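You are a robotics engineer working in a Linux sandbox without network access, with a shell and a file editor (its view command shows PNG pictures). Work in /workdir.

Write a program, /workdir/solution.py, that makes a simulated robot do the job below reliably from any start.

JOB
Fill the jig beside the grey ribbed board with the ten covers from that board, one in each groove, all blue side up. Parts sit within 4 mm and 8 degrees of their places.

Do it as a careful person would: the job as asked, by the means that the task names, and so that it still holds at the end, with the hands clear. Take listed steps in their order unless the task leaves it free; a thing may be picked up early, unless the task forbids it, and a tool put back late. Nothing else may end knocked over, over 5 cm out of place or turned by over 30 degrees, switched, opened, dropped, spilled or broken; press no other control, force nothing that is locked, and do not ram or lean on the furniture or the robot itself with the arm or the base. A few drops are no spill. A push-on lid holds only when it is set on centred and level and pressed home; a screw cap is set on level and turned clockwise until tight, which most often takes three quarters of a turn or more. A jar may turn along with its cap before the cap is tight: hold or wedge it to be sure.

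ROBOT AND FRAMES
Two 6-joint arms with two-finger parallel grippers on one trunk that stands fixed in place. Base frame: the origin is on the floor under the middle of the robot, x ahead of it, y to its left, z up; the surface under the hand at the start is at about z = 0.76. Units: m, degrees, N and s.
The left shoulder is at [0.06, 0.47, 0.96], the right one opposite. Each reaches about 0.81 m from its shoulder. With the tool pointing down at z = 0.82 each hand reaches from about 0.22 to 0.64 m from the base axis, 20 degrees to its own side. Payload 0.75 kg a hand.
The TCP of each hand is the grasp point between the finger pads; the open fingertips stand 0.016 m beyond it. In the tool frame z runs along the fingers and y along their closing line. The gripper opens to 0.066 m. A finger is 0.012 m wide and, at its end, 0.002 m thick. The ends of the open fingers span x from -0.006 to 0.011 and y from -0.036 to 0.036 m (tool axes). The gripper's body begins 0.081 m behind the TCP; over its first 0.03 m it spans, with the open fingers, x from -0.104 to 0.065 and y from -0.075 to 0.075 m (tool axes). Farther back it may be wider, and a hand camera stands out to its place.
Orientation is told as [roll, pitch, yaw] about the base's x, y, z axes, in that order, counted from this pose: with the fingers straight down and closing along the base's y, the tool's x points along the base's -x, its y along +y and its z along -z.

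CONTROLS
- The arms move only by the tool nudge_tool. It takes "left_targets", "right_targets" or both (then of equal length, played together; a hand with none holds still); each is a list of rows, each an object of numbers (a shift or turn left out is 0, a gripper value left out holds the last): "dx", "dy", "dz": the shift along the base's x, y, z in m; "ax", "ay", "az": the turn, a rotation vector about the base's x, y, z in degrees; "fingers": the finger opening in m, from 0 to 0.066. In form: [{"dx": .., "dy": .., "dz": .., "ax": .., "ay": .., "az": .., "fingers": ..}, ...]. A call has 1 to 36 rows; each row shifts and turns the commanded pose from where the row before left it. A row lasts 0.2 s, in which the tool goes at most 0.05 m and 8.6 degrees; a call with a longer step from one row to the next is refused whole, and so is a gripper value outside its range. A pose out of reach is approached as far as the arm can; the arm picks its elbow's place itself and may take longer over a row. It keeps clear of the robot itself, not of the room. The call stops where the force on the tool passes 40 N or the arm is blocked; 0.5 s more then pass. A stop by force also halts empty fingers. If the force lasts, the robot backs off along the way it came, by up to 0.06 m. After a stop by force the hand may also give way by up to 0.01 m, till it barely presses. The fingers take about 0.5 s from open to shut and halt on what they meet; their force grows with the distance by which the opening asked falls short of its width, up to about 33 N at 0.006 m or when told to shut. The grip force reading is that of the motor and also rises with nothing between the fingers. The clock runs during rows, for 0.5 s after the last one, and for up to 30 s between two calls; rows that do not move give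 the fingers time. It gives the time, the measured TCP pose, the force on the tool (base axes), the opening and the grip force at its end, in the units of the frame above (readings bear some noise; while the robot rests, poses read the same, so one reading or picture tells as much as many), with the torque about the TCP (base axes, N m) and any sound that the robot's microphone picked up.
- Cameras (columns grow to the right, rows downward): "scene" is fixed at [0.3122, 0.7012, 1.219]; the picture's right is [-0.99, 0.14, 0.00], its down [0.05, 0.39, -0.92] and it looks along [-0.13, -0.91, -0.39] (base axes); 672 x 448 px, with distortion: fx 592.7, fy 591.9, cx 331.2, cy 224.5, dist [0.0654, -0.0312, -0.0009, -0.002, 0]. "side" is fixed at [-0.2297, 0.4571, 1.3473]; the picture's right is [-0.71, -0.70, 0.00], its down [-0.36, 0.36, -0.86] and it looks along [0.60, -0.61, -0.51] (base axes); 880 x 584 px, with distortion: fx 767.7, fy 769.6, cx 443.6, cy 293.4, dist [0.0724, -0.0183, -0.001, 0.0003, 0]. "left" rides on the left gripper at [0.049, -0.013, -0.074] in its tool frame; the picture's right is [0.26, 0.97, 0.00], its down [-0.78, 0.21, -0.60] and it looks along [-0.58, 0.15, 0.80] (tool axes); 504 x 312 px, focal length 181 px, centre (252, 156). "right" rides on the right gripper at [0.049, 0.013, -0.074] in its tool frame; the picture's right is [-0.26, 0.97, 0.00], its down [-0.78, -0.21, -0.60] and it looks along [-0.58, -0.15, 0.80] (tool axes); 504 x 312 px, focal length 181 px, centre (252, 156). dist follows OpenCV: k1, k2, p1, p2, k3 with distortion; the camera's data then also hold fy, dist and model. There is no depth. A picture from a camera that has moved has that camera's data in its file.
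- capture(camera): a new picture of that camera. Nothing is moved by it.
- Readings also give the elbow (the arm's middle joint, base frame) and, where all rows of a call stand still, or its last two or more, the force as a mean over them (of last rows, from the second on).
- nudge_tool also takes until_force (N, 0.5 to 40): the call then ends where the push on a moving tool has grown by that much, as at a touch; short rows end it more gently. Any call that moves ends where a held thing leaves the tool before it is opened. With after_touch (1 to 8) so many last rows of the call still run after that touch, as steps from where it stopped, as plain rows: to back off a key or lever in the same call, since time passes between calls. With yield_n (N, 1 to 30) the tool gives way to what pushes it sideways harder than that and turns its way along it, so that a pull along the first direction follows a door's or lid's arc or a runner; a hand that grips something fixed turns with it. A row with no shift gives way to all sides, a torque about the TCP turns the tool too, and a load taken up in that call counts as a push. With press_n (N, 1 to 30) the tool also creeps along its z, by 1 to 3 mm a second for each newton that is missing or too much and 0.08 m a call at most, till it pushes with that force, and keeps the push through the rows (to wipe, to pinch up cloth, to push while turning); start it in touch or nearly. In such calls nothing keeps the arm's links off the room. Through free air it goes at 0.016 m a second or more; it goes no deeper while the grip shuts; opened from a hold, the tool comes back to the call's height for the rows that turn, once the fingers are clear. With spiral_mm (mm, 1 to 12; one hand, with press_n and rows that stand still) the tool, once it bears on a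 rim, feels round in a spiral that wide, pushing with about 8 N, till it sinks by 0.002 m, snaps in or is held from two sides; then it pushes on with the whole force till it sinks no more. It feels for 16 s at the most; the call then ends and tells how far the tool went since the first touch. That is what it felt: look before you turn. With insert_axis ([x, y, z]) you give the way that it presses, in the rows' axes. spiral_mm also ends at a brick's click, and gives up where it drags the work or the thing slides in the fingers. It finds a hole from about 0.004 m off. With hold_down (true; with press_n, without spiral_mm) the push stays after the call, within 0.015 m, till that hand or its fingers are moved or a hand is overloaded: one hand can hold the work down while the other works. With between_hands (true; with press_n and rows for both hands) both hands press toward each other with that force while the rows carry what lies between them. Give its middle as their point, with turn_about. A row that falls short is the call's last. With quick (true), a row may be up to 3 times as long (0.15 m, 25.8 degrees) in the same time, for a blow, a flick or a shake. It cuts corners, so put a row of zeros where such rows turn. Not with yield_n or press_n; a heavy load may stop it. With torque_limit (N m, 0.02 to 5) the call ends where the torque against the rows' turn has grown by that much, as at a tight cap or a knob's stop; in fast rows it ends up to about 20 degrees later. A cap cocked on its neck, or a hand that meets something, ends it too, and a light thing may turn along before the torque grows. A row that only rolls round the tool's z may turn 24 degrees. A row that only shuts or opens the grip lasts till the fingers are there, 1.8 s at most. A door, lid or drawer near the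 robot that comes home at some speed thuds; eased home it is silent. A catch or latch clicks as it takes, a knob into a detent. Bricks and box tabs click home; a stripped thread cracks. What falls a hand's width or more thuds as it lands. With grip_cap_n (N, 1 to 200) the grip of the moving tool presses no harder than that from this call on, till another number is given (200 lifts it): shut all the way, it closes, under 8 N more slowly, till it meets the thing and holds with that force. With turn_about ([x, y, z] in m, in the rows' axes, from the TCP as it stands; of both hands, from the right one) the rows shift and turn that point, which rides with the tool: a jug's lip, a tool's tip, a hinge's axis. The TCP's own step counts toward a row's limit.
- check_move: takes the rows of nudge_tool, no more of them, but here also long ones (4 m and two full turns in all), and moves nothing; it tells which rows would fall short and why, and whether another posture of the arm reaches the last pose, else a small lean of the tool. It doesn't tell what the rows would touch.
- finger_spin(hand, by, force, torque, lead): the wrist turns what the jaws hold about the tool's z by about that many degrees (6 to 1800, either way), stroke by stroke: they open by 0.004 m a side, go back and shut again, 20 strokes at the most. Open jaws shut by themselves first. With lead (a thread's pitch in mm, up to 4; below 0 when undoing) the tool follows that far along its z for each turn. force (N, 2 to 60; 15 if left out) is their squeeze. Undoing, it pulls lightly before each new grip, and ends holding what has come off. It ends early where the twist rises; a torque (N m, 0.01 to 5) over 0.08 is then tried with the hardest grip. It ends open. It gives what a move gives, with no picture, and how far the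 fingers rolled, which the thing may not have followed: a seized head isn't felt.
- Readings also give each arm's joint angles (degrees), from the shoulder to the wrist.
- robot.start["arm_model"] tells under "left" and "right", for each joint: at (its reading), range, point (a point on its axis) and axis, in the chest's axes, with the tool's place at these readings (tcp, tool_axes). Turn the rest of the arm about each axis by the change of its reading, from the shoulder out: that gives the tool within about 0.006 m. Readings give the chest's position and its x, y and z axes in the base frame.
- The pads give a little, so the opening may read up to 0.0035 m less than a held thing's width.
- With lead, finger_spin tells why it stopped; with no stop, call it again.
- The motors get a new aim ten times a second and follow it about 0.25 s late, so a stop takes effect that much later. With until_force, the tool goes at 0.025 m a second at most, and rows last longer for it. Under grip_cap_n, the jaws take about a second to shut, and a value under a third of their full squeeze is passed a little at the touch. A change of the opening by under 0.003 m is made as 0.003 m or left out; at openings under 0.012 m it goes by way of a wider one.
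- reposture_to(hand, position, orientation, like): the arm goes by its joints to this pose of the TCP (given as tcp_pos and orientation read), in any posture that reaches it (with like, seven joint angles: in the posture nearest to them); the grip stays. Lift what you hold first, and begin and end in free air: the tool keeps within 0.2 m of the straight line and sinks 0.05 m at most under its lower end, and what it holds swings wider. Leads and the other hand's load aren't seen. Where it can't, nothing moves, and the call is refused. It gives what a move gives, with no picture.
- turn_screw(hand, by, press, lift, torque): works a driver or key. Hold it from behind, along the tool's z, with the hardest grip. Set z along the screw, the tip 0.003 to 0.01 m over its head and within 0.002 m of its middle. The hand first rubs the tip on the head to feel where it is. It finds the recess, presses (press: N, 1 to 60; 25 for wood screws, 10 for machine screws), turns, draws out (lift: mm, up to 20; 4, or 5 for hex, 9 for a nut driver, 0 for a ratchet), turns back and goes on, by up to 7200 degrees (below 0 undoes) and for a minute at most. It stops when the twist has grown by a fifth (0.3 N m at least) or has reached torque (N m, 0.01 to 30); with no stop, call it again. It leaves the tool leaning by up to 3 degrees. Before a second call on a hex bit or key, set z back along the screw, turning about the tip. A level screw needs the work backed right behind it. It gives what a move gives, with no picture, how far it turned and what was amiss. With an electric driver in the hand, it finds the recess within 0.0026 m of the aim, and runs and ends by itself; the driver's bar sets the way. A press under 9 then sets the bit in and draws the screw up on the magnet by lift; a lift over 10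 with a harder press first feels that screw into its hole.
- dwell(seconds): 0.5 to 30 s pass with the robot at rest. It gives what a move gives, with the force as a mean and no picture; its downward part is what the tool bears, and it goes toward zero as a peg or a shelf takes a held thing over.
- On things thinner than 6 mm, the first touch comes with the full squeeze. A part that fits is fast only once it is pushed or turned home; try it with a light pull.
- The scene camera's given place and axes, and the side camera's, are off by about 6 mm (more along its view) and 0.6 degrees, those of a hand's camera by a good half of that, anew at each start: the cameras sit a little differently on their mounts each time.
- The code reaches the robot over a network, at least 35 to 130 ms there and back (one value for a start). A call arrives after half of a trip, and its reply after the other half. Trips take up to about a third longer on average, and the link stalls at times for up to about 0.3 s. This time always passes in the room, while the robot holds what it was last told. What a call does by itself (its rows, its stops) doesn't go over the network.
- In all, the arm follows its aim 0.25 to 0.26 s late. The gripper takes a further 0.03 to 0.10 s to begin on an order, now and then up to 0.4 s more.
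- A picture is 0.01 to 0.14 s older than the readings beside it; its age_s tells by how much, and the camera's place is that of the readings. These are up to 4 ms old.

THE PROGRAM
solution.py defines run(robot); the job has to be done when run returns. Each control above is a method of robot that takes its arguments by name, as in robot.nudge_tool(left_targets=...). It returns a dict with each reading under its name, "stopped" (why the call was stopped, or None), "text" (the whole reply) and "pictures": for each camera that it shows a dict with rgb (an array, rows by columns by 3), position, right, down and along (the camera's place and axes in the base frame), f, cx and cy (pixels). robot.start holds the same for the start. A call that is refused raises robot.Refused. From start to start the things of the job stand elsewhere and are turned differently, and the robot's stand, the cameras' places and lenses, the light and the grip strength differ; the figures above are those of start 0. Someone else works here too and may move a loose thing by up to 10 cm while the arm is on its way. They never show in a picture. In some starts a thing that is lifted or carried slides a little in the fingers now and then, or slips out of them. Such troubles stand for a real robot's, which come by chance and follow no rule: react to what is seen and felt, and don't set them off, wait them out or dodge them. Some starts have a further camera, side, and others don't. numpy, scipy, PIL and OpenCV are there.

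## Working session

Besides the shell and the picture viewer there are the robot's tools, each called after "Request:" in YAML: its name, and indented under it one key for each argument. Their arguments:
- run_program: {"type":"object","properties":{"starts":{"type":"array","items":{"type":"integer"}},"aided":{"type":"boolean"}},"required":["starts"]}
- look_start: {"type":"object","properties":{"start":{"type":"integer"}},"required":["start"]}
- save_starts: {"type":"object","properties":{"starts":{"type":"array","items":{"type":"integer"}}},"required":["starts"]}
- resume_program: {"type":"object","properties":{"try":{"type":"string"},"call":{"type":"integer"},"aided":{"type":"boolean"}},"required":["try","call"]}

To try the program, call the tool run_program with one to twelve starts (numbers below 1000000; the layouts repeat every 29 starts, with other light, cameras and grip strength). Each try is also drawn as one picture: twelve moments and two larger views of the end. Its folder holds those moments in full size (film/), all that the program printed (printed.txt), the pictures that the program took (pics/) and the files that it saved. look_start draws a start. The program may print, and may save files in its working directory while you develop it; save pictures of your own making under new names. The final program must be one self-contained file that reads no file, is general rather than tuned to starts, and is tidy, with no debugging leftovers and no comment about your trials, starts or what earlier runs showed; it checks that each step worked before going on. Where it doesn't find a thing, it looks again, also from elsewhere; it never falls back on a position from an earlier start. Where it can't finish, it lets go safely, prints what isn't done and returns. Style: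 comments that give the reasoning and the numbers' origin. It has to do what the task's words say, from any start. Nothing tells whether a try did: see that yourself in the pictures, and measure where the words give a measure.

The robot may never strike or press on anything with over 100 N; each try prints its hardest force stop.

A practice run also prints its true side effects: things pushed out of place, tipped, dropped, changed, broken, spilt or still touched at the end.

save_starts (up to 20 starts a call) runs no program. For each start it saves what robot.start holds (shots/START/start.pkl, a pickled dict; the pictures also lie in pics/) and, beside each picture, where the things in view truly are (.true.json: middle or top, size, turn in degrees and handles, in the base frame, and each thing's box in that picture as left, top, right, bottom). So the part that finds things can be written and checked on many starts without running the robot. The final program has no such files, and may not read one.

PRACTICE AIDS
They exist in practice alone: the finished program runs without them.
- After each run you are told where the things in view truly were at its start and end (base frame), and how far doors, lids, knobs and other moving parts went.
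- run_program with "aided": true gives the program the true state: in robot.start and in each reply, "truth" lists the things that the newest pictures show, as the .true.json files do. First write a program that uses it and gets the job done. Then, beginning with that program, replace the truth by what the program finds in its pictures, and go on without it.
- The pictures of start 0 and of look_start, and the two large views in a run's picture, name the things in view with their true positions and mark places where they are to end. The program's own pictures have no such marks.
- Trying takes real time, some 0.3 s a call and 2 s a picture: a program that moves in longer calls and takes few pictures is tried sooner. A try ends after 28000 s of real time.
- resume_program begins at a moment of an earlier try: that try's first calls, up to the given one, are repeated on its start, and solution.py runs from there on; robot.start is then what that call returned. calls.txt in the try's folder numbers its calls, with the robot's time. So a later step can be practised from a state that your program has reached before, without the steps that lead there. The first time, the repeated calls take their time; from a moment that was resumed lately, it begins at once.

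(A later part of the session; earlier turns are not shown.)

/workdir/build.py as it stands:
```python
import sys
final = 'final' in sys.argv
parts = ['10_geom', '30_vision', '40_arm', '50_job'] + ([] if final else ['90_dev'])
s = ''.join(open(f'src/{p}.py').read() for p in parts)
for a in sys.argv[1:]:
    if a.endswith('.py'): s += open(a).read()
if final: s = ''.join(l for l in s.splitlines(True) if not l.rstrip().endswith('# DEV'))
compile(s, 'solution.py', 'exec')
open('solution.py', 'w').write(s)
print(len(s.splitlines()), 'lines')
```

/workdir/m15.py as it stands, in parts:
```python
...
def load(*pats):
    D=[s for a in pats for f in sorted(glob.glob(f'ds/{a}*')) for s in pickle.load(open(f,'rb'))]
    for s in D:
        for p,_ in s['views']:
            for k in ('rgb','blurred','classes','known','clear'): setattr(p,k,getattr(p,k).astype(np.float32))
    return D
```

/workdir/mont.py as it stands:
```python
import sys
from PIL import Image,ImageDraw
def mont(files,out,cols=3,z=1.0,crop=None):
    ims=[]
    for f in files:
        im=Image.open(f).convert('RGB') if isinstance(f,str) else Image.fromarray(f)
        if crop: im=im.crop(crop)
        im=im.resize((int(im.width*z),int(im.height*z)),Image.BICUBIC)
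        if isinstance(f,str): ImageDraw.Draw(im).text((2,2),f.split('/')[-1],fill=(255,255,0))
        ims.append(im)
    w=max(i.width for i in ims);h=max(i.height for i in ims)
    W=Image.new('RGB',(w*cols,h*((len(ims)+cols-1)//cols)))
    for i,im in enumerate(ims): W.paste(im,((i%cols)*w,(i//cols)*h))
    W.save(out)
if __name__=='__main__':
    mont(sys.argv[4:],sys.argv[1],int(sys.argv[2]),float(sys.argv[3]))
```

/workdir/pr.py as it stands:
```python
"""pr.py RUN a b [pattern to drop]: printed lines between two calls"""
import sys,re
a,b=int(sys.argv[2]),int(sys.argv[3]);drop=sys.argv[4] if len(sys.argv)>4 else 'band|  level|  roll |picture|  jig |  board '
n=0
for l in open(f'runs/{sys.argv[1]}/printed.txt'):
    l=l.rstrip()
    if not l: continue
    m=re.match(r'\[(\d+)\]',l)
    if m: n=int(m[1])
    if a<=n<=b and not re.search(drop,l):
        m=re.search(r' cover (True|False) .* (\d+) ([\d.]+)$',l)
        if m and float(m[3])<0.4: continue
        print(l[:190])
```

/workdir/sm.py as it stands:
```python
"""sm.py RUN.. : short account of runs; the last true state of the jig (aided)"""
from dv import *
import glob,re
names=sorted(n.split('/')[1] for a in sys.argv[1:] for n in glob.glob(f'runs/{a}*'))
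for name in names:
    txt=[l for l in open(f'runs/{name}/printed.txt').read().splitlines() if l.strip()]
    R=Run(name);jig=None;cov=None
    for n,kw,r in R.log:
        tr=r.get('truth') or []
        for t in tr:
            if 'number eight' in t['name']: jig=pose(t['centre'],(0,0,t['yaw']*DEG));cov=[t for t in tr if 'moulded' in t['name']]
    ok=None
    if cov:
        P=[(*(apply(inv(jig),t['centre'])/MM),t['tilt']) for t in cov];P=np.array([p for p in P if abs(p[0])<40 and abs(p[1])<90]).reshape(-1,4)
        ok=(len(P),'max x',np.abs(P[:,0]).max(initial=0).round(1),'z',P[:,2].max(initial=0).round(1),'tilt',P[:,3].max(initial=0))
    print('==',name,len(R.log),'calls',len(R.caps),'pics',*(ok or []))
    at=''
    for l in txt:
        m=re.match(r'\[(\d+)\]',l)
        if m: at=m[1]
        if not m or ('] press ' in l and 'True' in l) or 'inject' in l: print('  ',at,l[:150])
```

```bash
cd /workdir; python3 sm.py 035_start68; python3 pr.py 035_start68 0 50 'band|roll|level|picture' | head -50; python3 build.py final; awk 'length>120' solution.py; grep -n "note(\|trace(\|DEV" solution.py; python3 -m pyflakes solution.py 2>&1 | head
```

```text
== 035_start68 149 calls 40 pics 10 max x 2.8 z 8.0 tilt 0.0
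   148 All ten covers lie in the jig, blue side up.
   148 cpu 14.136232875
[7]   jig [ 341.  -127.2  776. ] -125.5
[9]   jig [ 342.3 -126.2  776. ] -125.4
[11]   jig [ 341.  -127.2  776. ] -125.4
[14]   board [337.7  83.6 771. ] -75.9
[17]   board [331.5  78.4 771. ] -74.0
[17]     cover False [305.3  29.7 770.7] -73 58 1.0
[17]   jig [ 342.2 -126.7  776. ] -125.4
[17]     cover False [511.2 110.6 760.2] -92 28 0.48
[17]  stock 1 9 []
[17] choose left False [305.3  29.7 770.7] -73 lean 0 effort 108
[20]   board [340.4  80.5 771. ] -77.2
[20]     cover False [310.2  33.3 771.1] -76 56 0.97
[20]   away [-5.3 -2.4 -1.2  0.6 -0.6  2.9]
[21]    settle 0 [0.  1.  0.1]
[22]   shut 0.0126 [0.1 1.1 0. ]
[24]    held [-0.3 -0.3 -0.2  0.  -0.6  0.4] tip in cover [ 6.2  0.3 -3.9] 25 0.81 [0.2 0.2 0.8 1.  1.7 0.5]
[24] turn over left
[26]    held [-0.3 -0.9 -0.4  0.   0.   0.7] tip in cover [ 6.2  0.8 -3.7] 29 0.91 [0.3 0.2 0.9 1.  1.9 0.4]
[29]    settle 0 [-1.4  1.2 -1.6]
[30]   face [-19.3  -9.3  -5.8   0.2   2.1   1.4] 47 0.84 [0.4 0.3 1.5 2.9 3.5 0.7]
[31]    settle 0 [-1.1  2.5 -0.8]
[32]   face [-0.7  1.6  0.3  0.8  0.2  0.4] 50 0.86 [0.2 0.2 1.3 2.6 2.2 0.4]
[33]    settle 0 [-0.7  2.3 -0.6]
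[34]    settle 1 [-0.3  1.1 -0.3]
[39]    held [ 0.3 -0.6 -2.3  0.2 -5.3  0.5] tip in cover [12.1  0.4 -8.5] 33 0.94 [0.2 0.2 0.9 1.  1.8 0.4]
[39] put right [272.8  26.1 771. ]
[42]    held [ 0.2  0.5 -0.2 -0.1  0.3 -0.5] tip in cover [11.9  0.1 -8.3] 27 0.79 [0.2 0.2 0.8 1.  1.8 0.5]
[42]   board [334.7  80.  771. ] -73.9
[43]    settle 0 [ 1.3  0.4 -0.8]
[45] choose right True [270.3  21.9 776. ] -74 lean 0 effort 8
[47]   board [335.6  77.6 771. ] -74.2
[47]     cover True [270.   22.1 776.1] -74 58 1.0
[47]   away [ 1.   0.7  0.4 -1.3 -1.5 -0. ]
[48]    settle 0 [ 0.6 -1.5 -0.4]
[49]    settle 1 [-0.6 -0.  -0.6]
[50]   shut 0.0126 [-1.1 -0.4 -0.2]
1717 lines
python3.13: No module named pyflakes
```

Request:
run_program:
  starts: [100,101,102,103,104]
  aided: false

```text
start 100: the program ran to its end; ended at 1250 s after 494 calls; force stops 0; side effects: none; picture: runs/036_start100/film.png
truly, at the start (base frame, m): grooved jig number eight middle [0.32, -0.14, 0.768], turned -96.0 degrees; moulded cover middle [0.274, 0.136, 0.773], turned -80.0 degrees; moulded cover middle [0.282, 0.062, 0.773], turned -79.0 degrees; moulded cover middle [0.312, 0.141, 0.773], turned -85.0 degrees; moulded cover middle [0.321, 0.065, 0.773], turned -82.0 degrees; moulded cover middle [0.351, 0.148, 0.773], turned -82.0 degrees; moulded cover middle [0.36, 0.069, 0.773], turned -78.0 degrees; moulded cover middle [0.39, 0.152, 0.773], turned -84.0 degrees; moulded cover middle [0.399, 0.074, 0.773], turned -77.0 degrees; moulded cover middle [0.429, 0.154, 0.773], turned -90.0 degrees; moulded cover middle [0.438, 0.078, 0.773], turned -88.0 degrees; ribbed board middle [0.356, 0.108, 0.765], turned -83.0 degrees; press lever middle [0.609, -0.22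, 1.078], turned to -0.0 degrees (shut 0.0, open 80.0); hand roller middle [0.51, 0.063, 0.772], turned -90.0 degrees; roller wheel middle [0.51, 0.0, 0.775], turned to 0.4 degrees (shut 0.0, open 360.0); plastic cover middle [0.498, 0.28, 0.776], turned -90.0 degrees
truly, at the end (base frame, m): grooved jig number eight middle [0.32, -0.141, 0.768], turned -95.0 degrees; moulded cover middle [0.284, -0.135, 0.776], turned -95.0 degrees; moulded cover middle [0.254, -0.135, 0.776], turned -95.0 degrees; moulded cover middle [0.298, -0.137, 0.776], turned -95.0 degrees; moulded cover middle [0.387, -0.145, 0.776], turned 85.0 degrees; moulded cover middle [0.312, -0.14, 0.776], turned -95.0 degrees; moulded cover middle [0.269, -0.134, 0.776], turned -95.0 degrees; moulded cover middle [0.371, -0.145, 0.776], turned -95.0 degrees; moulded cover middle [0.341, -0.144, 0.776], turned -96.0 degrees; moulded cover middle [0.328, -0.141, 0.776], turned -95.0 degrees; moulded cover middle [0.356, -0.145, 0.776], turned -95.0 degrees; plastic cover middle [0.499, 0.444, 0.776], turned -94.0 degrees; plastic cover middle [0.513, 0.442, 0.776], turned -94.0 degrees; plastic cover middle [0.498, 0.28, 0.776], turned -90.0 degrees; press lever middle [0.609, -0.22, 1.078], turned to -0.0 degrees (shut 0.0, open 80.0); plastic cover middle [0.528, 0.441, 0.776], turned -94.0 degrees
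truly, parts that move: press lever turns from 0 (shut) to 80 (open) degrees: -0 at the start, -0 to -0 on the way, -0 at the end; roller wheel turns from 0 (shut) to 360 (open) degrees: 0.4 at the start, 0.4 to 0.4 on the way, 0.4 at the end; clear key slides from 0 (shut) to 2 (open) mm: -0 at the start, -0 to -0 on the way, -0 at the end; plus-one key slides from 0 (shut) to 2 (open) mm: -0 at the start, -0 to -0 on the way, -0 at the end; press ram slides from 0 (shut) to 28 (open) mm: 0 at the start, 0 to 0 on the way, 0 at the end
Setback: a cover may not lie level in its groove.
Setback: a cover isn't where it was.
Setback: a cover isn't where it was.
Setback: the left hand has lost its cover.
All ten covers lie in the jig, blue side up.

start 101: the program ran to its end; ended at 818 s after 330 calls; force stops 0; side effects: none; picture: runs/036_start101/film.png
truly, at the start (base frame, m): grooved jig number eight middle [0.318, -0.134, 0.768], turned 106.0 degrees; moulded cover middle [0.265, 0.142, 0.773], turned -89.0 degrees; moulded cover middle [0.261, 0.067, 0.773], turned -88.0 degrees; moulded cover middle [0.304, 0.14, 0.773], turned -95.0 degrees; moulded cover middle [0.3, 0.064, 0.773], turned -92.0 degrees; moulded cover middle [0.343, 0.141, 0.773], turned -91.0 degrees; moulded cover middle [0.339, 0.061, 0.773], turned -88.0 degrees; moulded cover middle [0.382, 0.139, 0.773], turned -94.0 degrees; moulded cover middle [0.378, 0.06, 0.773], turned -86.0 degrees; moulded cover middle [0.421, 0.134, 0.773], turned -99.0 degrees; moulded cover middle [0.417, 0.057, 0.773], turned -98.0 degrees; ribbed board middle [0.341, 0.101, 0.765], turned -93.0 degrees; press lever middle [0.609, -0.22, 1.078], turned to -0.0 degrees (shut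 0.0, open 80.0); hand roller middle [0.51, 0.063, 0.772], turned -90.0 degrees; roller wheel middle [0.51, 0.0, 0.775], turned to 0.4 degrees (shut 0.0, open 360.0); press ram middle [0.62, -0.18, 0.875], slid to 0.0 (shut 0.0, open 0.028)
truly, at the end (base frame, m): grooved jig number eight middle [0.318, -0.134, 0.768], turned 106.0 degrees; moulded cover middle [0.311, -0.135, 0.776], turned -74.0 degrees; moulded cover middle [0.254, -0.152, 0.776], turned -75.0 degrees; moulded cover middle [0.326, -0.134, 0.776], turned -74.0 degrees; moulded cover middle [0.382, -0.116, 0.776], turned -74.0 degrees; moulded cover middle [0.34, -0.129, 0.776], turned -75.0 degrees; moulded cover middle [0.268, -0.146, 0.776], turned -74.0 degrees; moulded cover middle [0.368, -0.12, 0.776], turned -75.0 degrees; moulded cover middle [0.282, -0.143, 0.776], turned -74.0 degrees; moulded cover middle [0.354, -0.125, 0.776], turned -74.0 degrees; moulded cover middle [0.297, -0.139, 0.776], turned -75.0 degrees; plastic cover middle [0.499, 0.444, 0.776], turned -94.0 degrees; plastic cover middle [0.513, 0.442, 0.776], turned -94.0 degrees; press lever middle [0.609, -0.22, 1.078], turned to -0.0 degrees (shut 0.0, open 80.0); plastic cover middle [0.498, 0.28, 0.776], turned -90.0 degrees; plastic cover middle [0.528, 0.441, 0.776], turned -94.0 degrees
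truly, parts that move: press lever turns from 0 (shut) to 80 (open) degrees: -0 at the start, -0 to -0 on the way, -0 at the end; roller wheel turns from 0 (shut) to 360 (open) degrees: 0.4 at the start, 0.4 to 0.4 on the way, 0.4 at the end; press ram slides from 0 (shut) to 28 (open) mm: 0 at the start, 0 to 0 on the way, 0 at the end; clear key slides from 0 (shut) to 2 (open) mm: -0 at the start, -0 to -0 on the way, -0 at the end; plus-one key slides from 0 (shut) to 2 (open) mm: -0 at the start, -0 to -0 on the way, -0 at the end
All ten covers lie in the jig, blue side up.

start 102: the program ran to its end; ended at 1055 s after 525 calls; force stops 0; side effects: cr cover8 on the floor; picture: runs/036_start102/film.png
truly, at the start (base frame, m): grooved jig number eight middle [0.482, -0.171, 0.768], turned -175.0 degrees; moulded cover middle [0.303, 0.077, 0.773], turned -83.0 degrees; moulded cover middle [0.307, 0.002, 0.773], turned -82.0 degrees; moulded cover middle [0.341, 0.079, 0.773], turned -89.0 degrees; moulded cover middle [0.346, 0.003, 0.773], turned -85.0 degrees; moulded cover middle [0.38, 0.084, 0.773], turned -85.0 degrees; moulded cover middle [0.385, 0.004, 0.773], turned -82.0 degrees; moulded cover middle [0.419, 0.086, 0.773], turned -88.0 degrees; moulded cover middle [0.424, 0.007, 0.773], turned -80.0 degrees; moulded cover middle [0.458, 0.086, 0.773], turned -93.0 degrees; moulded cover middle [0.463, 0.008, 0.773], turned -92.0 degrees; ribbed board middle [0.382, 0.044, 0.765], turned -87.0 degrees; plastic cover middle [0.548, 0.23, 0.776], turned -90.0 degrees; plastic cover middle [0.563, 0.231, 0.776], turned -90.0 degrees; plastic cover middle [0.578, 0.231, 0.776], turned -90.0 degrees; press lever middle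 [0.659, -0.27, 1.078], turned to -0.0 degrees (shut 0.0, open 80.0)
truly, at the end (base frame, m): grooved jig number eight middle [0.482, -0.171, 0.768], turned -175.0 degrees; moulded cover middle [0.487, -0.223, 0.776], turned -176.0 degrees; moulded cover middle [0.484, -0.208, 0.776], turned -175.0 degrees; moulded cover middle [0.488, -0.237, 0.776], turned -175.0 degrees; moulded cover middle [0.344, 0.004, 0.773], turned -86.0 degrees; moulded cover middle [0.482, -0.149, 0.776], turned -175.0 degrees; moulded cover middle [0.485, -0.193, 0.776], turned -175.0 degrees; moulded cover middle [0.302, -0.096, 0.762], turned -84.0 degrees; moulded cover middle [0.486, -0.178, 0.776], turned -176.0 degrees; moulded cover middle [0.255, -0.011, 0.002], turned -67.0 degrees; moulded cover middle [0.483, -0.163, 0.776], turned -176.0 degrees; plastic cover middle [0.549, 0.394, 0.776], turned -94.0 degrees; plastic cover middle [0.563, 0.392, 0.776], turned -94.0 degrees; plastic cover middle [0.578, 0.391, 0.776], turned -94.0 degrees; plastic cover middle [0.593, 0.393, 0.776], turned -94.0 degrees; plastic cover middle [0.608, 0.391, 0.776], turned -94.0 degrees
truly, parts that move: press lever turns from 0 (shut) to 80 (open) degrees: -0 at the start, -0 to -0 on the way, -0 at the end; roller wheel turns from 0 (shut) to 360 (open) degrees: 0.4 at the start, 0.4 to 0.4 on the way, 0.4 at the end; press ram slides from 0 (shut) to 28 (open) mm: 0 at the start, 0 to 0 on the way, 0 at the end; clear key slides from 0 (shut) to 2 (open) mm: -0 at the start, -0 to -0 on the way, -0 at the end; plus-one key slides from 0 (shut) to 2 (open) mm: -0 at the start, -0 to -0 on the way, -0 at the end
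f the right arm was refused: 0.0661 is not a number from 0 to 0.066.
Setback: a move of the right arm was refused: 0.0661 is not a number from 0 to 0.066.
Setback: a move of the right arm was refused: 0.0661 is not a number from 0 to 0.066.
Setback: a move of the right arm was refused: 0.0661 is not a number from 0 to 0.066.
Setback: a move of the right arm was refused: 0.0661 is not a number from 0 to 0.066.
Setback: a move of the right arm was refused: 0.0661 is not a number from 0 to 0.066.
Setback: the left arm fell short: out of reach.
Setback: the left arm fell short: out of reach.
Setback: the left arm fell short: out of reach.
Setback: the left arm fell short: out of reach.
Setback: the left arm fell short: out of reach.
Setback: the left arm fell short: out of reach.
Setback: the left arm fell short: out of reach.
Setback: the left arm fell short: out of reach.
Setback: the left arm fell short: out of reach.
Setback: the left arm fell short: out of reach.
Setback: the left arm fell short: out of reach.
Setback: the left arm fell short: out of reach.
Setback: the left arm fell short: out of reach.
Setback: the left arm fell short: out of reach.
Setback: the left arm fell short: out of reach.
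Setback: the left arm fell short: out of reach.
Setback: the left arm fell short: out of reach.
Setback: the left arm fell short: out of reach.
Setback: the left arm fell short: out of reach.
Setback: the left arm fell short: out of reach.
Setback: the left arm fell short: out of reach.
Setback: the left arm fell short: out of reach.
Setback: the left arm fell short: out of reach.
Setback: the left arm fell short: out of reach.
Setback: the left arm fell short: out of reach.
Setback: the left arm fell short: out of reach.
Setback: the left arm fell short: out of reach.
Setback: the left arm fell short: out of reach.
Setback: the left arm fell short: out of reach.
Setback: the left arm fell short: out of reach.
Setback: the left arm fell short: out of reach.
Setback: the left arm fell short: out of reach.
Setback: the left arm fell short: out of reach.
Setback: the left arm fell short: out of reach.
Setback: the left arm fell short: out of reach.
Setback: the left arm fell short: out of reach.
Setback: the left arm fell short: out of reach.
Not done: groove 8 has no cover with its blue side up; groove 9 has no cover with its blue side up; groove 10 has no cover with its blue side up; the left hand isn't clear of the work; the right hand isn't clear of the work.

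start 103: the program ran to its end; ended at 1504 s after 559 calls; force stops 0; side effects: none; picture: runs/036_start103/film.png
truly, at the start (base frame, m): grooved jig number eight middle [0.351, -0.101, 0.768], turned -175.0 degrees; moulded cover middle [0.322, 0.153, 0.773], turned -89.0 degrees; moulded cover middle [0.319, 0.078, 0.773], turned -88.0 degrees; moulded cover middle [0.361, 0.151, 0.773], turned -95.0 degrees; moulded cover middle [0.358, 0.075, 0.773], turned -91.0 degrees; moulded cover middle [0.4, 0.151, 0.773], turned -91.0 degrees; moulded cover middle [0.396, 0.072, 0.773], turned -88.0 degrees; moulded cover middle [0.439, 0.149, 0.773], turned -94.0 degrees; moulded cover middle [0.435, 0.07, 0.773], turned -86.0 degrees; moulded cover middle [0.478, 0.145, 0.773], turned -99.0 degrees; moulded cover middle [0.474, 0.068, 0.773], turned -98.0 degrees; ribbed board middle [0.398, 0.112, 0.765], turned -93.0 degrees; roller wheel middle [0.56, 0.05, 0.775], turned to 0.4 degrees (shut 0.0, open 360.0); press lever middle [0.659, -0.17, 1.078], turned to -0.0 degrees (shut 0.0, open 80.0); press ram middle [0.67, -0.13, 0.875], slid to 0.0 (shut 0.0, open 0.028); hand roller middle [0.56, 0.112, 0.772], turned -90.0 degrees
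truly, at the end (base frame, m): grooved jig number eight middle [0.351, -0.101, 0.768], turned -175.0 degrees; moulded cover middle [0.345, -0.034, 0.776], turned 5.0 degrees; moulded cover middle [0.358, -0.167, 0.776], turned -176.0 degrees; moulded cover middle [0.356, -0.153, 0.776], turned -175.0 degrees; moulded cover middle [0.347, -0.065, 0.776], turned 5.0 degrees; moulded cover middle [0.354, -0.138, 0.776], turned -175.0 degrees; moulded cover middle [0.355, -0.123, 0.776], turned -175.0 degrees; moulded cover middle [0.349, -0.079, 0.776], turned -175.0 degrees; moulded cover middle [0.352, -0.108, 0.776], turned 5.0 degrees; moulded cover middle [0.347, -0.05, 0.776], turned 4.0 degrees; moulded cover middle [0.352, -0.094, 0.776], turned -175.0 degrees; plastic cover middle [0.548, 0.33, 0.776], turned -90.0 degrees; plastic cover middle [0.563, 0.331, 0.776], turned -90.0 degrees; plastic cover middle [0.549, 0.494, 0.776], turned -94.0 degrees; plastic cover middle [0.578, 0.33, 0.776], turned -90.0 degrees; plastic cover middle [0.563, 0.492, 0.776], turned -94.0 degrees
truly, parts that move: roller wheel turns from 0 (shut) to 360 (open) degrees: 0.4 at the start, 0.4 to 0.4 on the way, 0.4 at the end; press lever turns from 0 (shut) to 80 (open) degrees: -0 at the start, -0 to -0 on the way, -0 at the end; press ram slides from 0 (shut) to 28 (open) mm: 0 at the start, 0 to 0 on the way, 0 at the end; clear key slides from 0 (shut) to 2 (open) mm: -0 at the start, -0 to -0 on the way, -0 at the end
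Setback: a cover may not lie level in its groove.
Setback: the right hand has lost its cover.
Setback: the right hand has lost its cover.
All ten covers lie in the jig, blue side up.

start 104: the program ran to its end; ended at 915 s after 368 calls; force stops 0; side effects: none; picture: runs/036_start104/film.png
truly, at the start (base frame, m): grooved jig number eight middle [0.315, -0.113, 0.768], turned -132.0 degrees; moulded cover middle [0.29, 0.103, 0.773], turned -87.0 degrees; moulded cover middle [0.29, 0.028, 0.773], turned -86.0 degrees; moulded cover middle [0.329, 0.103, 0.773], turned -92.0 degrees; moulded cover middle [0.329, 0.026, 0.773], turned -89.0 degrees; moulded cover middle [0.369, 0.105, 0.773], turned -89.0 degrees; moulded cover middle [0.368, 0.025, 0.773], turned -85.0 degrees; moulded cover middle [0.408, 0.104, 0.773], turned -91.0 degrees; moulded cover middle [0.407, 0.025, 0.773], turned -84.0 degrees; moulded cover middle [0.446, 0.102, 0.773], turned -96.0 degrees; moulded cover middle [0.446, 0.025, 0.773], turned -95.0 degrees; ribbed board middle [0.368, 0.065, 0.765], turned -90.0 degrees; hand roller middle [0.51, 0.063, 0.772], turned -90.0 degrees; press lever middle [0.609, -0.22, 1.078], turned to -0.0 degrees (shut 0.0, open 80.0); plastic cover middle [0.498, 0.28, 0.776], turned -90.0 degrees; plastic cover middle [0.513, 0.281, 0.776], turned -90.0 degrees
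truly, at the end (base frame, m): grooved jig number eight middle [0.315, -0.113, 0.768], turned -132.0 degrees; moulded cover middle [0.265, -0.068, 0.776], turned -132.0 degrees; moulded cover middle [0.365, -0.157, 0.776], turned 48.0 degrees; moulded cover middle [0.276, -0.08, 0.776], turned -132.0 degrees; moulded cover middle [0.299, -0.098, 0.776], turned 49.0 degrees; moulded cover middle [0.333, -0.127, 0.776], turned 48.0 degrees; moulded cover middle [0.354, -0.147, 0.776], turned 48.0 degrees; moulded cover middle [0.31, -0.107, 0.776], turned 48.0 degrees; moulded cover middle [0.342, -0.138, 0.776], turned 48.0 degrees; moulded cover middle [0.288, -0.089, 0.776], turned -132.0 degrees; moulded cover middle [0.321, -0.118, 0.776], turned 48.0 degrees; plastic cover middle [0.499, 0.444, 0.776], turned -94.0 degrees; plastic cover middle [0.513, 0.442, 0.776], turned -94.0 degrees; press lever middle [0.609, -0.22, 1.078], turned to -0.0 degrees (shut 0.0, open 80.0); plastic cover middle [0.528, 0.441, 0.776], turned -94.0 degrees; plastic cover middle [0.543, 0.443, 0.776], turned -94.0 degrees
truly, parts that move: press lever turns from 0 (shut) to 80 (open) degrees: -0 at the start, -0 to -0 on the way, -0 at the end; roller wheel turns from 0 (shut) to 360 (open) degrees: 0.4 at the start, 0.4 to 0.4 on the way, 0.4 at the end; press ram slides from 0 (shut) to 28 (open) mm: 0 at the start, 0 to 0 on the way, 0 at the end; plus-one key slides from 0 (shut) to 2 (open) mm: -0 at the start, -0 to -0 on the way, -0 at the end; clear key slides from 0 (shut) to 2 (open) mm: -0 at the start, -0 to -0 on the way, -0 at the end
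All ten covers lie in the jig, blue side up.
```

```bash
cd /workdir && head -20 runs/036_start102/printed.txt; ls runs/036_start102 runs/036_start102/film; ls runs/036_start102/pics | tail -30; tail -5 runs/036_start102/calls.txt
```

```text
Setback: the right hand has lost its cover.
Setback: the right hand has lost its cover.
Setback: the right hand has lost its cover.
Setback: the left hand has lost its cover.
Setback: a move of the right arm was refused: 0.0661 is not a number from 0 to 0.066.
Setback: a move of the right arm was refused: 0.0661 is not a number from 0 to 0.066.
Setback: a move of the right arm was refused: 0.0661 is not a number from 0 to 0.066.
Setback: a move of the right arm was refused: 0.0661 is not a number from 0 to 0.066.
Setback: a move of the right arm was refused: 0.0661 is not a number from 0 to 0.066.
Setback: a move of the right arm was refused: 0.0661 is not a number from 0 to 0.066.
Setback: a move of the right arm was refused: 0.0661 is not a number from 0 to 0.066.
Setback: a move of the right arm was refused: 0.0661 is not a number from 0 to 0.066.
Setback: a move of the right arm was refused: 0.0661 is not a number from 0 to 0.066.
Setback: the left arm fell short: out of reach.
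Setback: the left arm fell short: out of reach.
Setback: the left arm fell short: out of reach.
Setback: the left arm fell short: out of reach.
Setback: the left arm fell short: out of reach.
Setback: the left arm fell short: out of reach.
Setback: the left arm fell short: out of reach.
runs/036_start102:
calls.txt
film
film.png
pics
printed.txt
solution.py

runs/036_start102/film:
00_0s.png
01_53s.png
02_84s.png
03_131s.png
04_168s.png
05_243s.png
06_313s.png
07_440s.png
08_554s.png
09_771s.png
10_904s.png
11_1055s.png
271_left.json
271_left.png
275_right.json
275_right.png
277_right.json
277_right.png
284_right.json
284_right.png
287_right.json
287_right.png
292_right.json
292_right.png
298_right.json
298_right.png
303_right.json
303_right.png
312_right.json
312_right.png
315_right.json
315_right.png
317_right.json
317_right.png
320_left.json
320_left.png
323_right.json
323_right.png
327_left.json
327_left.png
332_left.json
332_left.png
512 1051.5 s dwell
513 1052.3 s reposture_to
514 1053.0 s reposture_to
515 1054.2 s nudge_tool
516 1055.2 s nudge_tool
```

View /workdir/runs/036_start102/film.png

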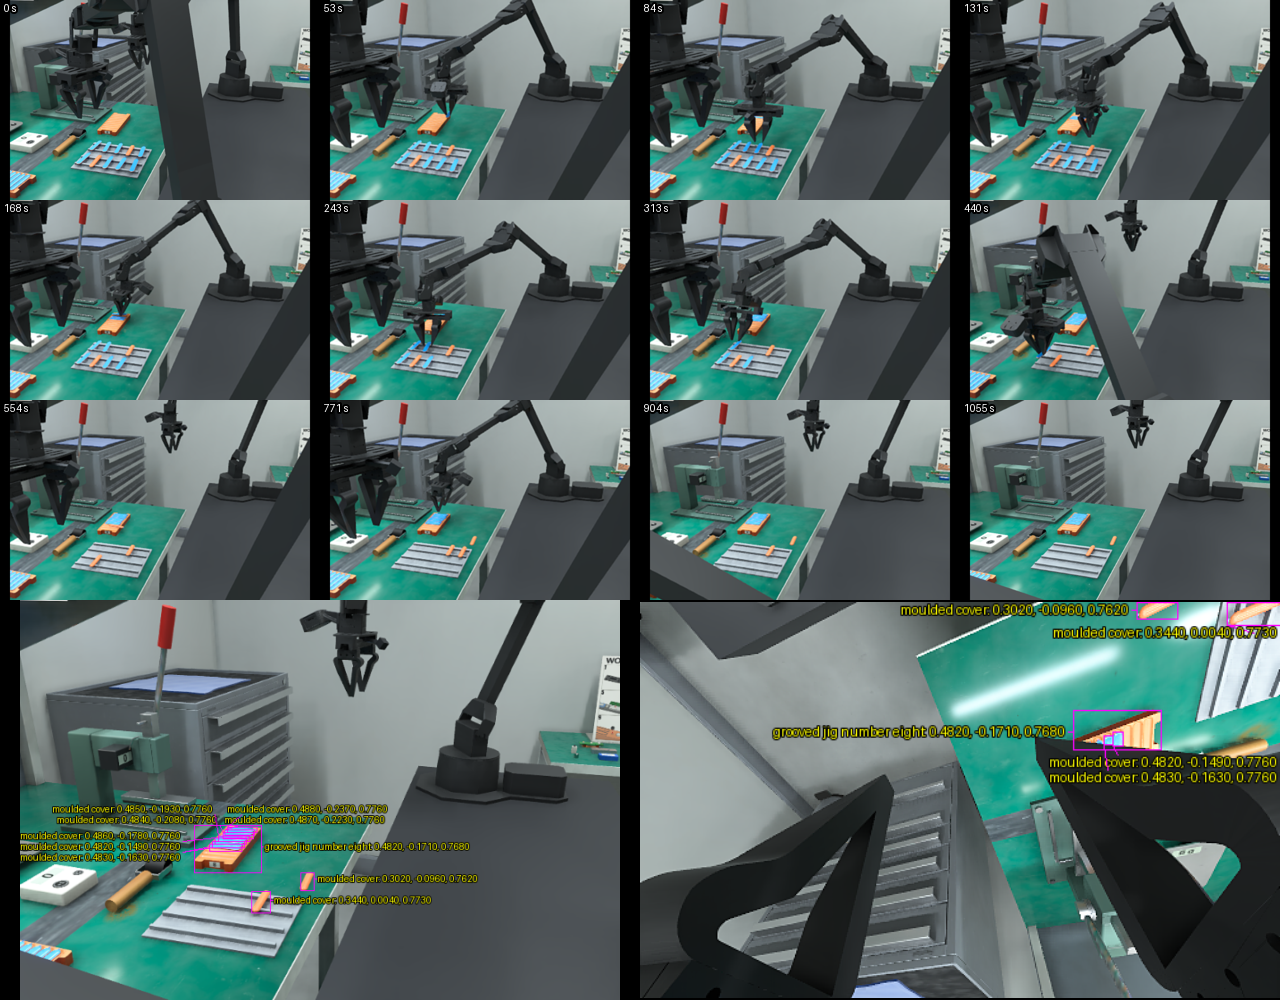

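```bash
cd /workdir && sed -n 322,400p runs/036_start102/calls.txt | tr '\n' ';'; echo; cat runs/036_start102/pics/332_left.json; python3 - <<'E'
import cv2
from mont import mont
ims=[cv2.imread(f'runs/036_start102/pics/{n}.png') for n in ('327_left','332_left')]+[cv2.resize(cv2.imread(f'runs/036_start102/film/{n}.png'),(504,312)) for n in ('09_771s','10_904s')]
mont(ims,'v/pv.png',cols=2,z=1.5)
E
```

```text
322 866.0 s dwell;323 866.8 s reposture_to;324 867.5 s reposture_to;325 868.7 s nudge_tool;326 870.3 s nudge_tool;327 871.5 s dwell;328 872.2 s reposture_to;329 873.0 s reposture_to;330 874.2 s nudge_tool;331 875.8 s nudge_tool;332 877.0 s dwell;333 877.8 s reposture_to;334 878.5 s reposture_to;335 879.7 s nudge_tool;336 880.7 s nudge_tool;337 881.8 s dwell;338 882.6 s reposture_to;339 883.4 s reposture_to;340 884.5 s nudge_tool;341 885.6 s nudge_tool;342 886.7 s dwell;343 887.5 s reposture_to;344 888.3 s reposture_to;345 889.5 s nudge_tool;346 890.4 s nudge_tool;347 891.5 s dwell;348 892.3 s reposture_to;349 893.1 s reposture_to;350 894.3 s nudge_tool;351 895.3 s nudge_tool;352 896.4 s dwell;353 897.2 s reposture_to;354 897.9 s reposture_to;355 899.1 s nudge_tool;356 900.2 s nudge_tool;357 901.3 s dwell;358 902.1 s reposture_to;359 902.8 s reposture_to;360 904.0 s nudge_tool;361 905.0 s nudge_tool;362 906.1 s dwell;363 906.9 s reposture_to;364 907.7 s reposture_to;365 908.9 s nudge_tool;366 909.8 s nudge_tool;367 910.9 s dwell;368 911.7 s reposture_to;369 912.5 s reposture_to;370 913.7 s nudge_tool;371 914.8 s nudge_tool;372 915.9 s dwell;373 916.6 s reposture_to;374 917.4 s reposture_to;375 918.6 s nudge_tool;376 919.6 s nudge_tool;377 920.7 s dwell;378 921.5 s reposture_to;379 922.3 s reposture_to;380 923.4 s nudge_tool;381 924.4 s nudge_tool;382 925.5 s dwell;383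 926.3 s reposture_to;384 927.1 s reposture_to;385 928.3 s nudge_tool;386 929.4 s nudge_tool;387 930.5 s dwell;388 931.3 s reposture_to;389 932.0 s reposture_to;390 933.2 s nudge_tool;391 934.2 s nudge_tool;392 935.3 s dwell;393 936.3 s reposture_to;394 937.1 s reposture_to;395 938.3 s nudge_tool;396 939.2 s nudge_tool;397 940.3 s dwell;398 941.1 s reposture_to;399 941.9 s reposture_to;400 943.1 s nudge_tool;
{"position": [0.3312, -0.0254, 0.8831], "right": [-0.9233, -0.3771, 0.0735], "down": [-0.2611, 0.756, 0.6001], "along": [-0.2818, 0.5349, -0.7965], "f": 180.8, "cx": 252.0, "cy": 156.0, "age_s": 0.028}
```

View /workdir/v/pv.png

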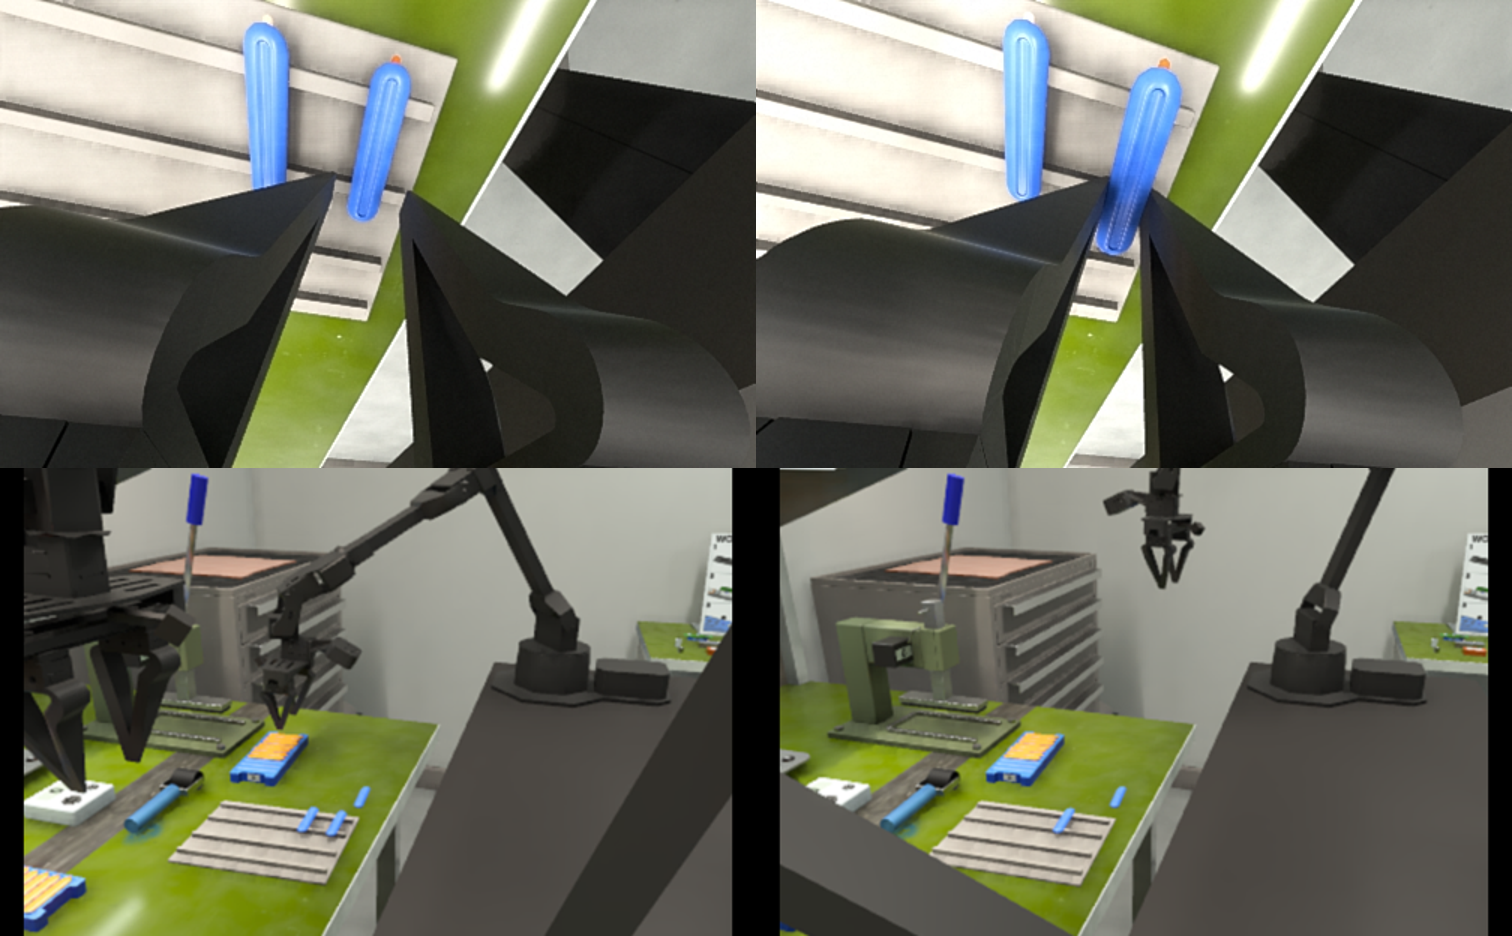

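```bash
cd /workdir && cat > m42.py <<'E'
# where do natural slips happen, and how far does the cover go?
import glob,pickle,numpy as np,sys
np.set_printoptions(precision=0,suppress=True,linewidth=200)
for f in sorted(glob.glob('runs/02[3-9]*/log.pkl')+glob.glob('runs/03*/log.pkl')):
    try: st,log=pickle.load(open(f,'rb'))
    except Exception as e: continue
    last=dict(st); prev=None
    for i,(n,kw,r) in enumerate(log):
        before=dict(last); last.update({k:v for k,v in r.items() if k.startswith(('left_','right_'))})
        if 'left the tool' in (r.get('stopped') or ''):
            side='left' if '(left hand)' in r['stopped'] else 'right'
            C0=[t['centre'] for t in before.get('T',[]) if 'moulded' in t['name']]
            later=next((x[2]['truth'] for x in log[i+1:] if x[2].get('truth')),[])
            C1=[t['centre'] for t in later if 'moulded' in t['name']]
            new=[c for c in C1 if min([np.linalg.norm(np.subtract(c,d)) for d in C0]+[1])>.008]
            tcp=np.array(last[side+'_tcp_pos'])*1e3; t0=np.array(before[side+'_tcp_pos'])*1e3
            c=min(new,key=lambda c:np.linalg.norm(np.array(c[:2])*1e3-tcp[:2]),default=None)
            print(f.split('/')[1],i+1,side[0],r['stopped'][8:18],'of',len(kw.get(side+'_targets',[])),'from',t0,'at',tcp,'ori',np.array(last[side+'_orientation']),'d',None if c is None else np.array(c[:2])*1e3-tcp[:2],None if c is None else round(c[2]*1e3))
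        if r.get('truth'): last['T']=r['truth']
E
timeout 550 python3 m42.py
```

```text
023_start16 75 l in row 23  of 36 from [362. 165. 813.] at [350.  53. 830.] ori [ -2.  -3. -46.] d [-60. -34.] 762
023_start16 285 r in row 4 ( of 36 from [ 278. -102.  802.] at [ 279. -104.  826.] ori [ -0.  -1. -83.] d [28. 11.] 767
024_start12 79 l in row 13  of 13 from [389.   4. 792.] at [389.   7. 796.] ori [-0.  8. 79.] d None None
024_start12 300 r in row 4 ( of 4 from [427. -19. 799.] at [425. -20. 818.] ori [ -1.  14. 175.] d None None
024_start42 113 l in row 7 ( of 22 from [349. 164. 812.] at [313.  75. 831.] ori [ 3.  0. 98.] d [35. 26.] 771
024_start42 266 l in row 36  of 36 from [387. 171. 809.] at [366. 128. 911.] ori [-88.  12.  -6.] d [-79. -61.] 770
025_start16 151 l in row 9 ( of 13 from [333. -48. 793.] at [332. -54. 808.] ori [   1.   11. -172.] d None None
025_start16 178 r in row 13  of 28 from [ 304. -127.  832.] at [ 286. -108.  831.] ori [ -1.  -1. -68.] d [-25.  -1.] 762
025_start16 369 r in row 8 ( of 36 from [ 429. -102.  800.] at [ 421. -107.  828.] ori [ -0.  -2. -64.] d None None
025_start20 133 r in row 8 ( of 23 from [420. -15. 810.] at [ 396. -124.  838.] ori [ -1.   9. -84.] d [10. 63.] 773
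026_start14 87 r in row 10  of 13 from [ 289. -159.  824.] at [ 288. -157.  800.] ori [  2.  24. -74.] d [ 5. 24.] 779
028_start12 20 l in row 6 ( of 13 from [343.  11. 817.] at [343. -10. 834.] ori [-2.  1. 79.] d [ 45. -34.] 779
028_start16 19 l in row 15  of 23 from [322.   4. 830.] at [315. -56. 859.] ori [   4.   -0. -173.] d [17. 18.] 777
028_start16 46 r in row 14  of 36 from [321. -43. 815.] at [311. -55. 830.] ori [  1.   1. 121.] d [31. -1.] 778
028_start16 904 l in row 16  of 36 from [295. 125. 804.] at [291.  90. 828.] ori [  -0.    1. -102.] d [-240.  132.] 48
029_start14 84 r in row 21  of 27 from [267. 125. 806.] at [ 323. -141.  846.] ori [  4.  25. -73.] d [-26.  52.] 773
029_start14 260 r in row 9 ( of 12 from [ 373. -129.  823.] at [ 373. -128.  803.] ori [  1.   3. -74.] d [-4. 26.] 778
029_start14 365 r in row 13  of 21 from [308. -40. 799.] at [ 386. -104.  858.] ori [  3.   3. -74.] d [12.  1.] 774
029_start14 388 r in row 5 ( of 5 from [392. -98. 796.] at [393. -99. 816.] ori [ -2. -28. 150.] d None None
029_start14 454 r in row 5 ( of 5 from [405. -92. 778.] at [404. -92. 800.] ori [ 2. -1. 37.] d [-2. -3.] 794
029_start14 553 r in row 4 ( of 5 from [ 327. -144.  793.] at [ 326. -145.  809.] ori [ -0.   0. -80.] d None None
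029_start16 18 l in row 20  of 36 from [322. 168. 811.] at [324.  85. 829.] ori [ -0.   2. -12.] d [-39.   8.] 769
029_start16 187 r in row 7 ( of 29 from [ 326. -103.  834.] at [ 333. -116.  835.] ori [  1.   1. 128.] d [25. 22.] 779
029_start16 403 r in row 6 ( of 13 from [338. -96. 798.] at [338. -80. 830.] ori [  -3.    0. -174.] d None None
029_start16 551 l in row 4 ( of 5 from [284. -53. 780.] at [285. -53. 796.] ori [ 1. -1. -1.] d None None
029_start16 774 r in row 25  of 36 from [282. -13. 799.] at [315. -38. 832.] ori [-1.  1. 34.] d [-35.  23.] 763
029_start16 934 l in row 4 ( of 5 from [350. 135. 895.] at [351. 191. 897.] ori [-46.  88.  43.] d None None
029_start16 975 r in row 27  of 27 from [323. -43. 833.] at [339. -59. 824.] ori [   0.    0. -173.] d [10. -3.] 777
029_start16 996 r in row 5 ( of 5 from [350. -62. 794.] at [349. -62. 818.] ori [ 0.  1. 97.] d None None
029_start42 86 r in row 18  of 27 from [312. 121. 803.] at [ 320. -136.  862.] ori [  2.  37. -98.] d [10. -4.] 779
029_start42 176 r in row 13  of 13 from [ 326. -151.  799.] at [ 325. -152.  799.] ori [ -0.   8. -98.] d None None
029_start42 307 r in row 6 ( of 21 from [275. -44. 798.] at [294. -91. 832.] ori [ -0.   0. -98.] d [-40.  54.] 762
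029_start42 598 r in row 4 ( of 13 from [ 323. -137.  795.] at [ 324. -119.  829.] ori [-1. -5. 81.] d [  3. -22.] 780
029_start42 1334 r in row 36  of 36 from [ 335. -142.  815.] at [308. -15. 835.] ori [10. -0. -1.] d [ 3. -8.] 762
029_start42 1399 l in row 17  of 36 from [304.  -3. 796.] at [337.  42. 855.] ori [22. 40. 58.] d [-21. -20.] 764
029_start42 1638 r in row 9 ( of 13 from [ 338. -154.  799.] at [ 340. -148.  808.] ori [  0.   7. -98.] d [ 1. 19.] 778
030_start4 137 r in row 12  of 12 from [387. -91. 820.] at [388. -92. 794.] ori [  4.  20. -81.] d [ 4. 14.] 779
030_start4 140 r (right han of 0 from [387. -92. 795.] at [389. -93. 796.] ori [  4.  20. -81.] d None None
030_start4 246 l in row 5 ( of 5 from [321.  46. 785.] at [321.  47. 808.] ori [ 3. -2. 94.] d None None
030_start42 196 r in row 6 ( of 13 from [ 352. -152.  821.] at [ 357. -137.  827.] ori [  1.   6. -98.] d [18. 52.] 762
030_start42 297 l in row 12  of 35 from [326.  59. 807.] at [355.  94. 871.] ori [-53.   2. -52.] d [13.  6.] 772
031_start60 962 r in row 28  of 33 from [248.  41. 798.] at [289. -12. 896.] ori [-2.  0. 63.] d [100.  52.] 766
031_start60 1045 l in row 5 ( of 5 from [349.  69. 897.] at [349. 127. 897.] ori [175.  88. -94.] d [ -8. -65.] 903
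032_start61 36 r in row 9 ( of 27 from [348.  39. 807.] at [333. -66. 835.] ori [ -2.  11. -95.] d [ 3. 50.] 762
032_start61 171 r in row 7 ( of 22 from [277. -40. 802.] at [ 338. -120.  834.] ori [ -1.   0. -95.] d [-28.  43.] 762
032_start63 91 r in row 11  of 13 from [ 334. -179.  796.] at [ 336. -176.  800.] ori [  3.  22. -73.] d [ 2. 30.] 779
032_start63 116 r in row 17  of 36 from [ 323. -127.  817.] at [ 312. -107.  833.] ori [-1. -4. 68.] d [ 10. -14.] 774
032_start64 75 l in row 15  of 29 from [334. 114. 816.] at [356. -56. 837.] ori [ -3. -18. -55.] d [-11.  26.] 762
032_start64 124 l in row 17  of 31 from [451. 114. 814.] at [355. -74. 838.] ori [ -3. -19. -53.] d [-9. 56.] 763
032_start64 350 l in row 36  of 36 from [452.  61. 811.] at [332. -64. 837.] ori [  17.   -3. -145.] d [-46. -72.] 776
032_start64 546 l in row 15  of 36 from [406. 132. 806.] at [397. 118. 860.] ori [ 8. 41. 51.] d [-15.  -4.] 770
032_start66 24 r in row 10  of 12 from [ 316. -153.  826.] at [ 315. -151.  803.] ori [  -1.    7. -107.] d [9. 7.] 780
032_start66 98 r in row 9 ( of 36 from [362. -20. 813.] at [347. -41. 835.] ori [  2.   5. -56.] d [27.  4.] 773
032_start66 150 r in row 17  of 25 from [252.  89. 816.] at [ 283. -102.  860.] ori [  3. -19.  72.] d [-25. -13.] 762
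032_start66 531 r in row 7 ( of 8 from [315.  -2. 847.] at [318. -18. 811.] ori [ -2.   6. -98.] d [16.  4.] 766
032_start66 804 r in row 13  of 13 from [ 399. -161.  801.] at [ 399. -160.  806.] ori [  7.   1. -17.] d [-12. -26.] 779
032_start66 827 r in row 1 ( of 3 from [ 374. -204.  796.] at [ 373. -204.  796.] ori [  -1.    5. -115.] d None None
032_start66 947 r in row 4 ( of 5 from [246. -98. 784.] at [244. -99. 804.] ori [ 2. -5. 73.] d None None
032_start67 19 r in row 21  of 36 from [288.  -2. 810.] at [324. -96. 835.] ori [-1.  2. 17.] d [-18.  35.] 762
032_start67 54 r in row 12  of 12 from [ 376. -271.  825.] at [ 375. -270.  798.] ori [   1.    0. -172.] d [12.  3.] 776
032_start67 237 r in row 9 ( of 13 from [278.  -1. 810.] at [288.   2. 802.] ori [ -2.   3. -85.] d [-3. 36.] 777
032_start67 349 l in row 1 ( of 0 from [361.  70. 902.] at [361.  70. 903.] ori [-92.   1.  11.] d None None
032_start67 391 r in row 18  of 36 from [296.  -6. 815.] at [320. -44. 836.] ori [-1.  2. -3.] d [-25.  10.] 764
032_start67 424 l in row 3 ( of 3 from [268. -39. 778.] at [269. -39. 781.] ori [   2.    1. -175.] d None None
032_start67 454 l in row 20  of 36 from [271. -38. 797.] at [331.  10. 870.] ori [-43. -40. -91.] d [-29.  26.] 773
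033_start64 63 l in row 1 ( of 0 from [340. 101. 901.] at [341. 101. 901.] ori [-92.   2.   0.] d [ 74. -95.] 769
034_start66 34 r in row 11  of 18 from [250. -28. 816.] at [316. -12. 846.] ori [ 1. -7. 80.] d [15. 41.] 771
034_start66 141 r in row 33  of 36 from [350.  13. 896.] at [291.   9. 858.] ori [26. 24. 26.] d [-16.  13.] 774
034_start66 369 r in row 29  of 36 from [314.  39. 803.] at [340.  33. 865.] ori [54. 14. 44.] d [12. 69.] 769
```

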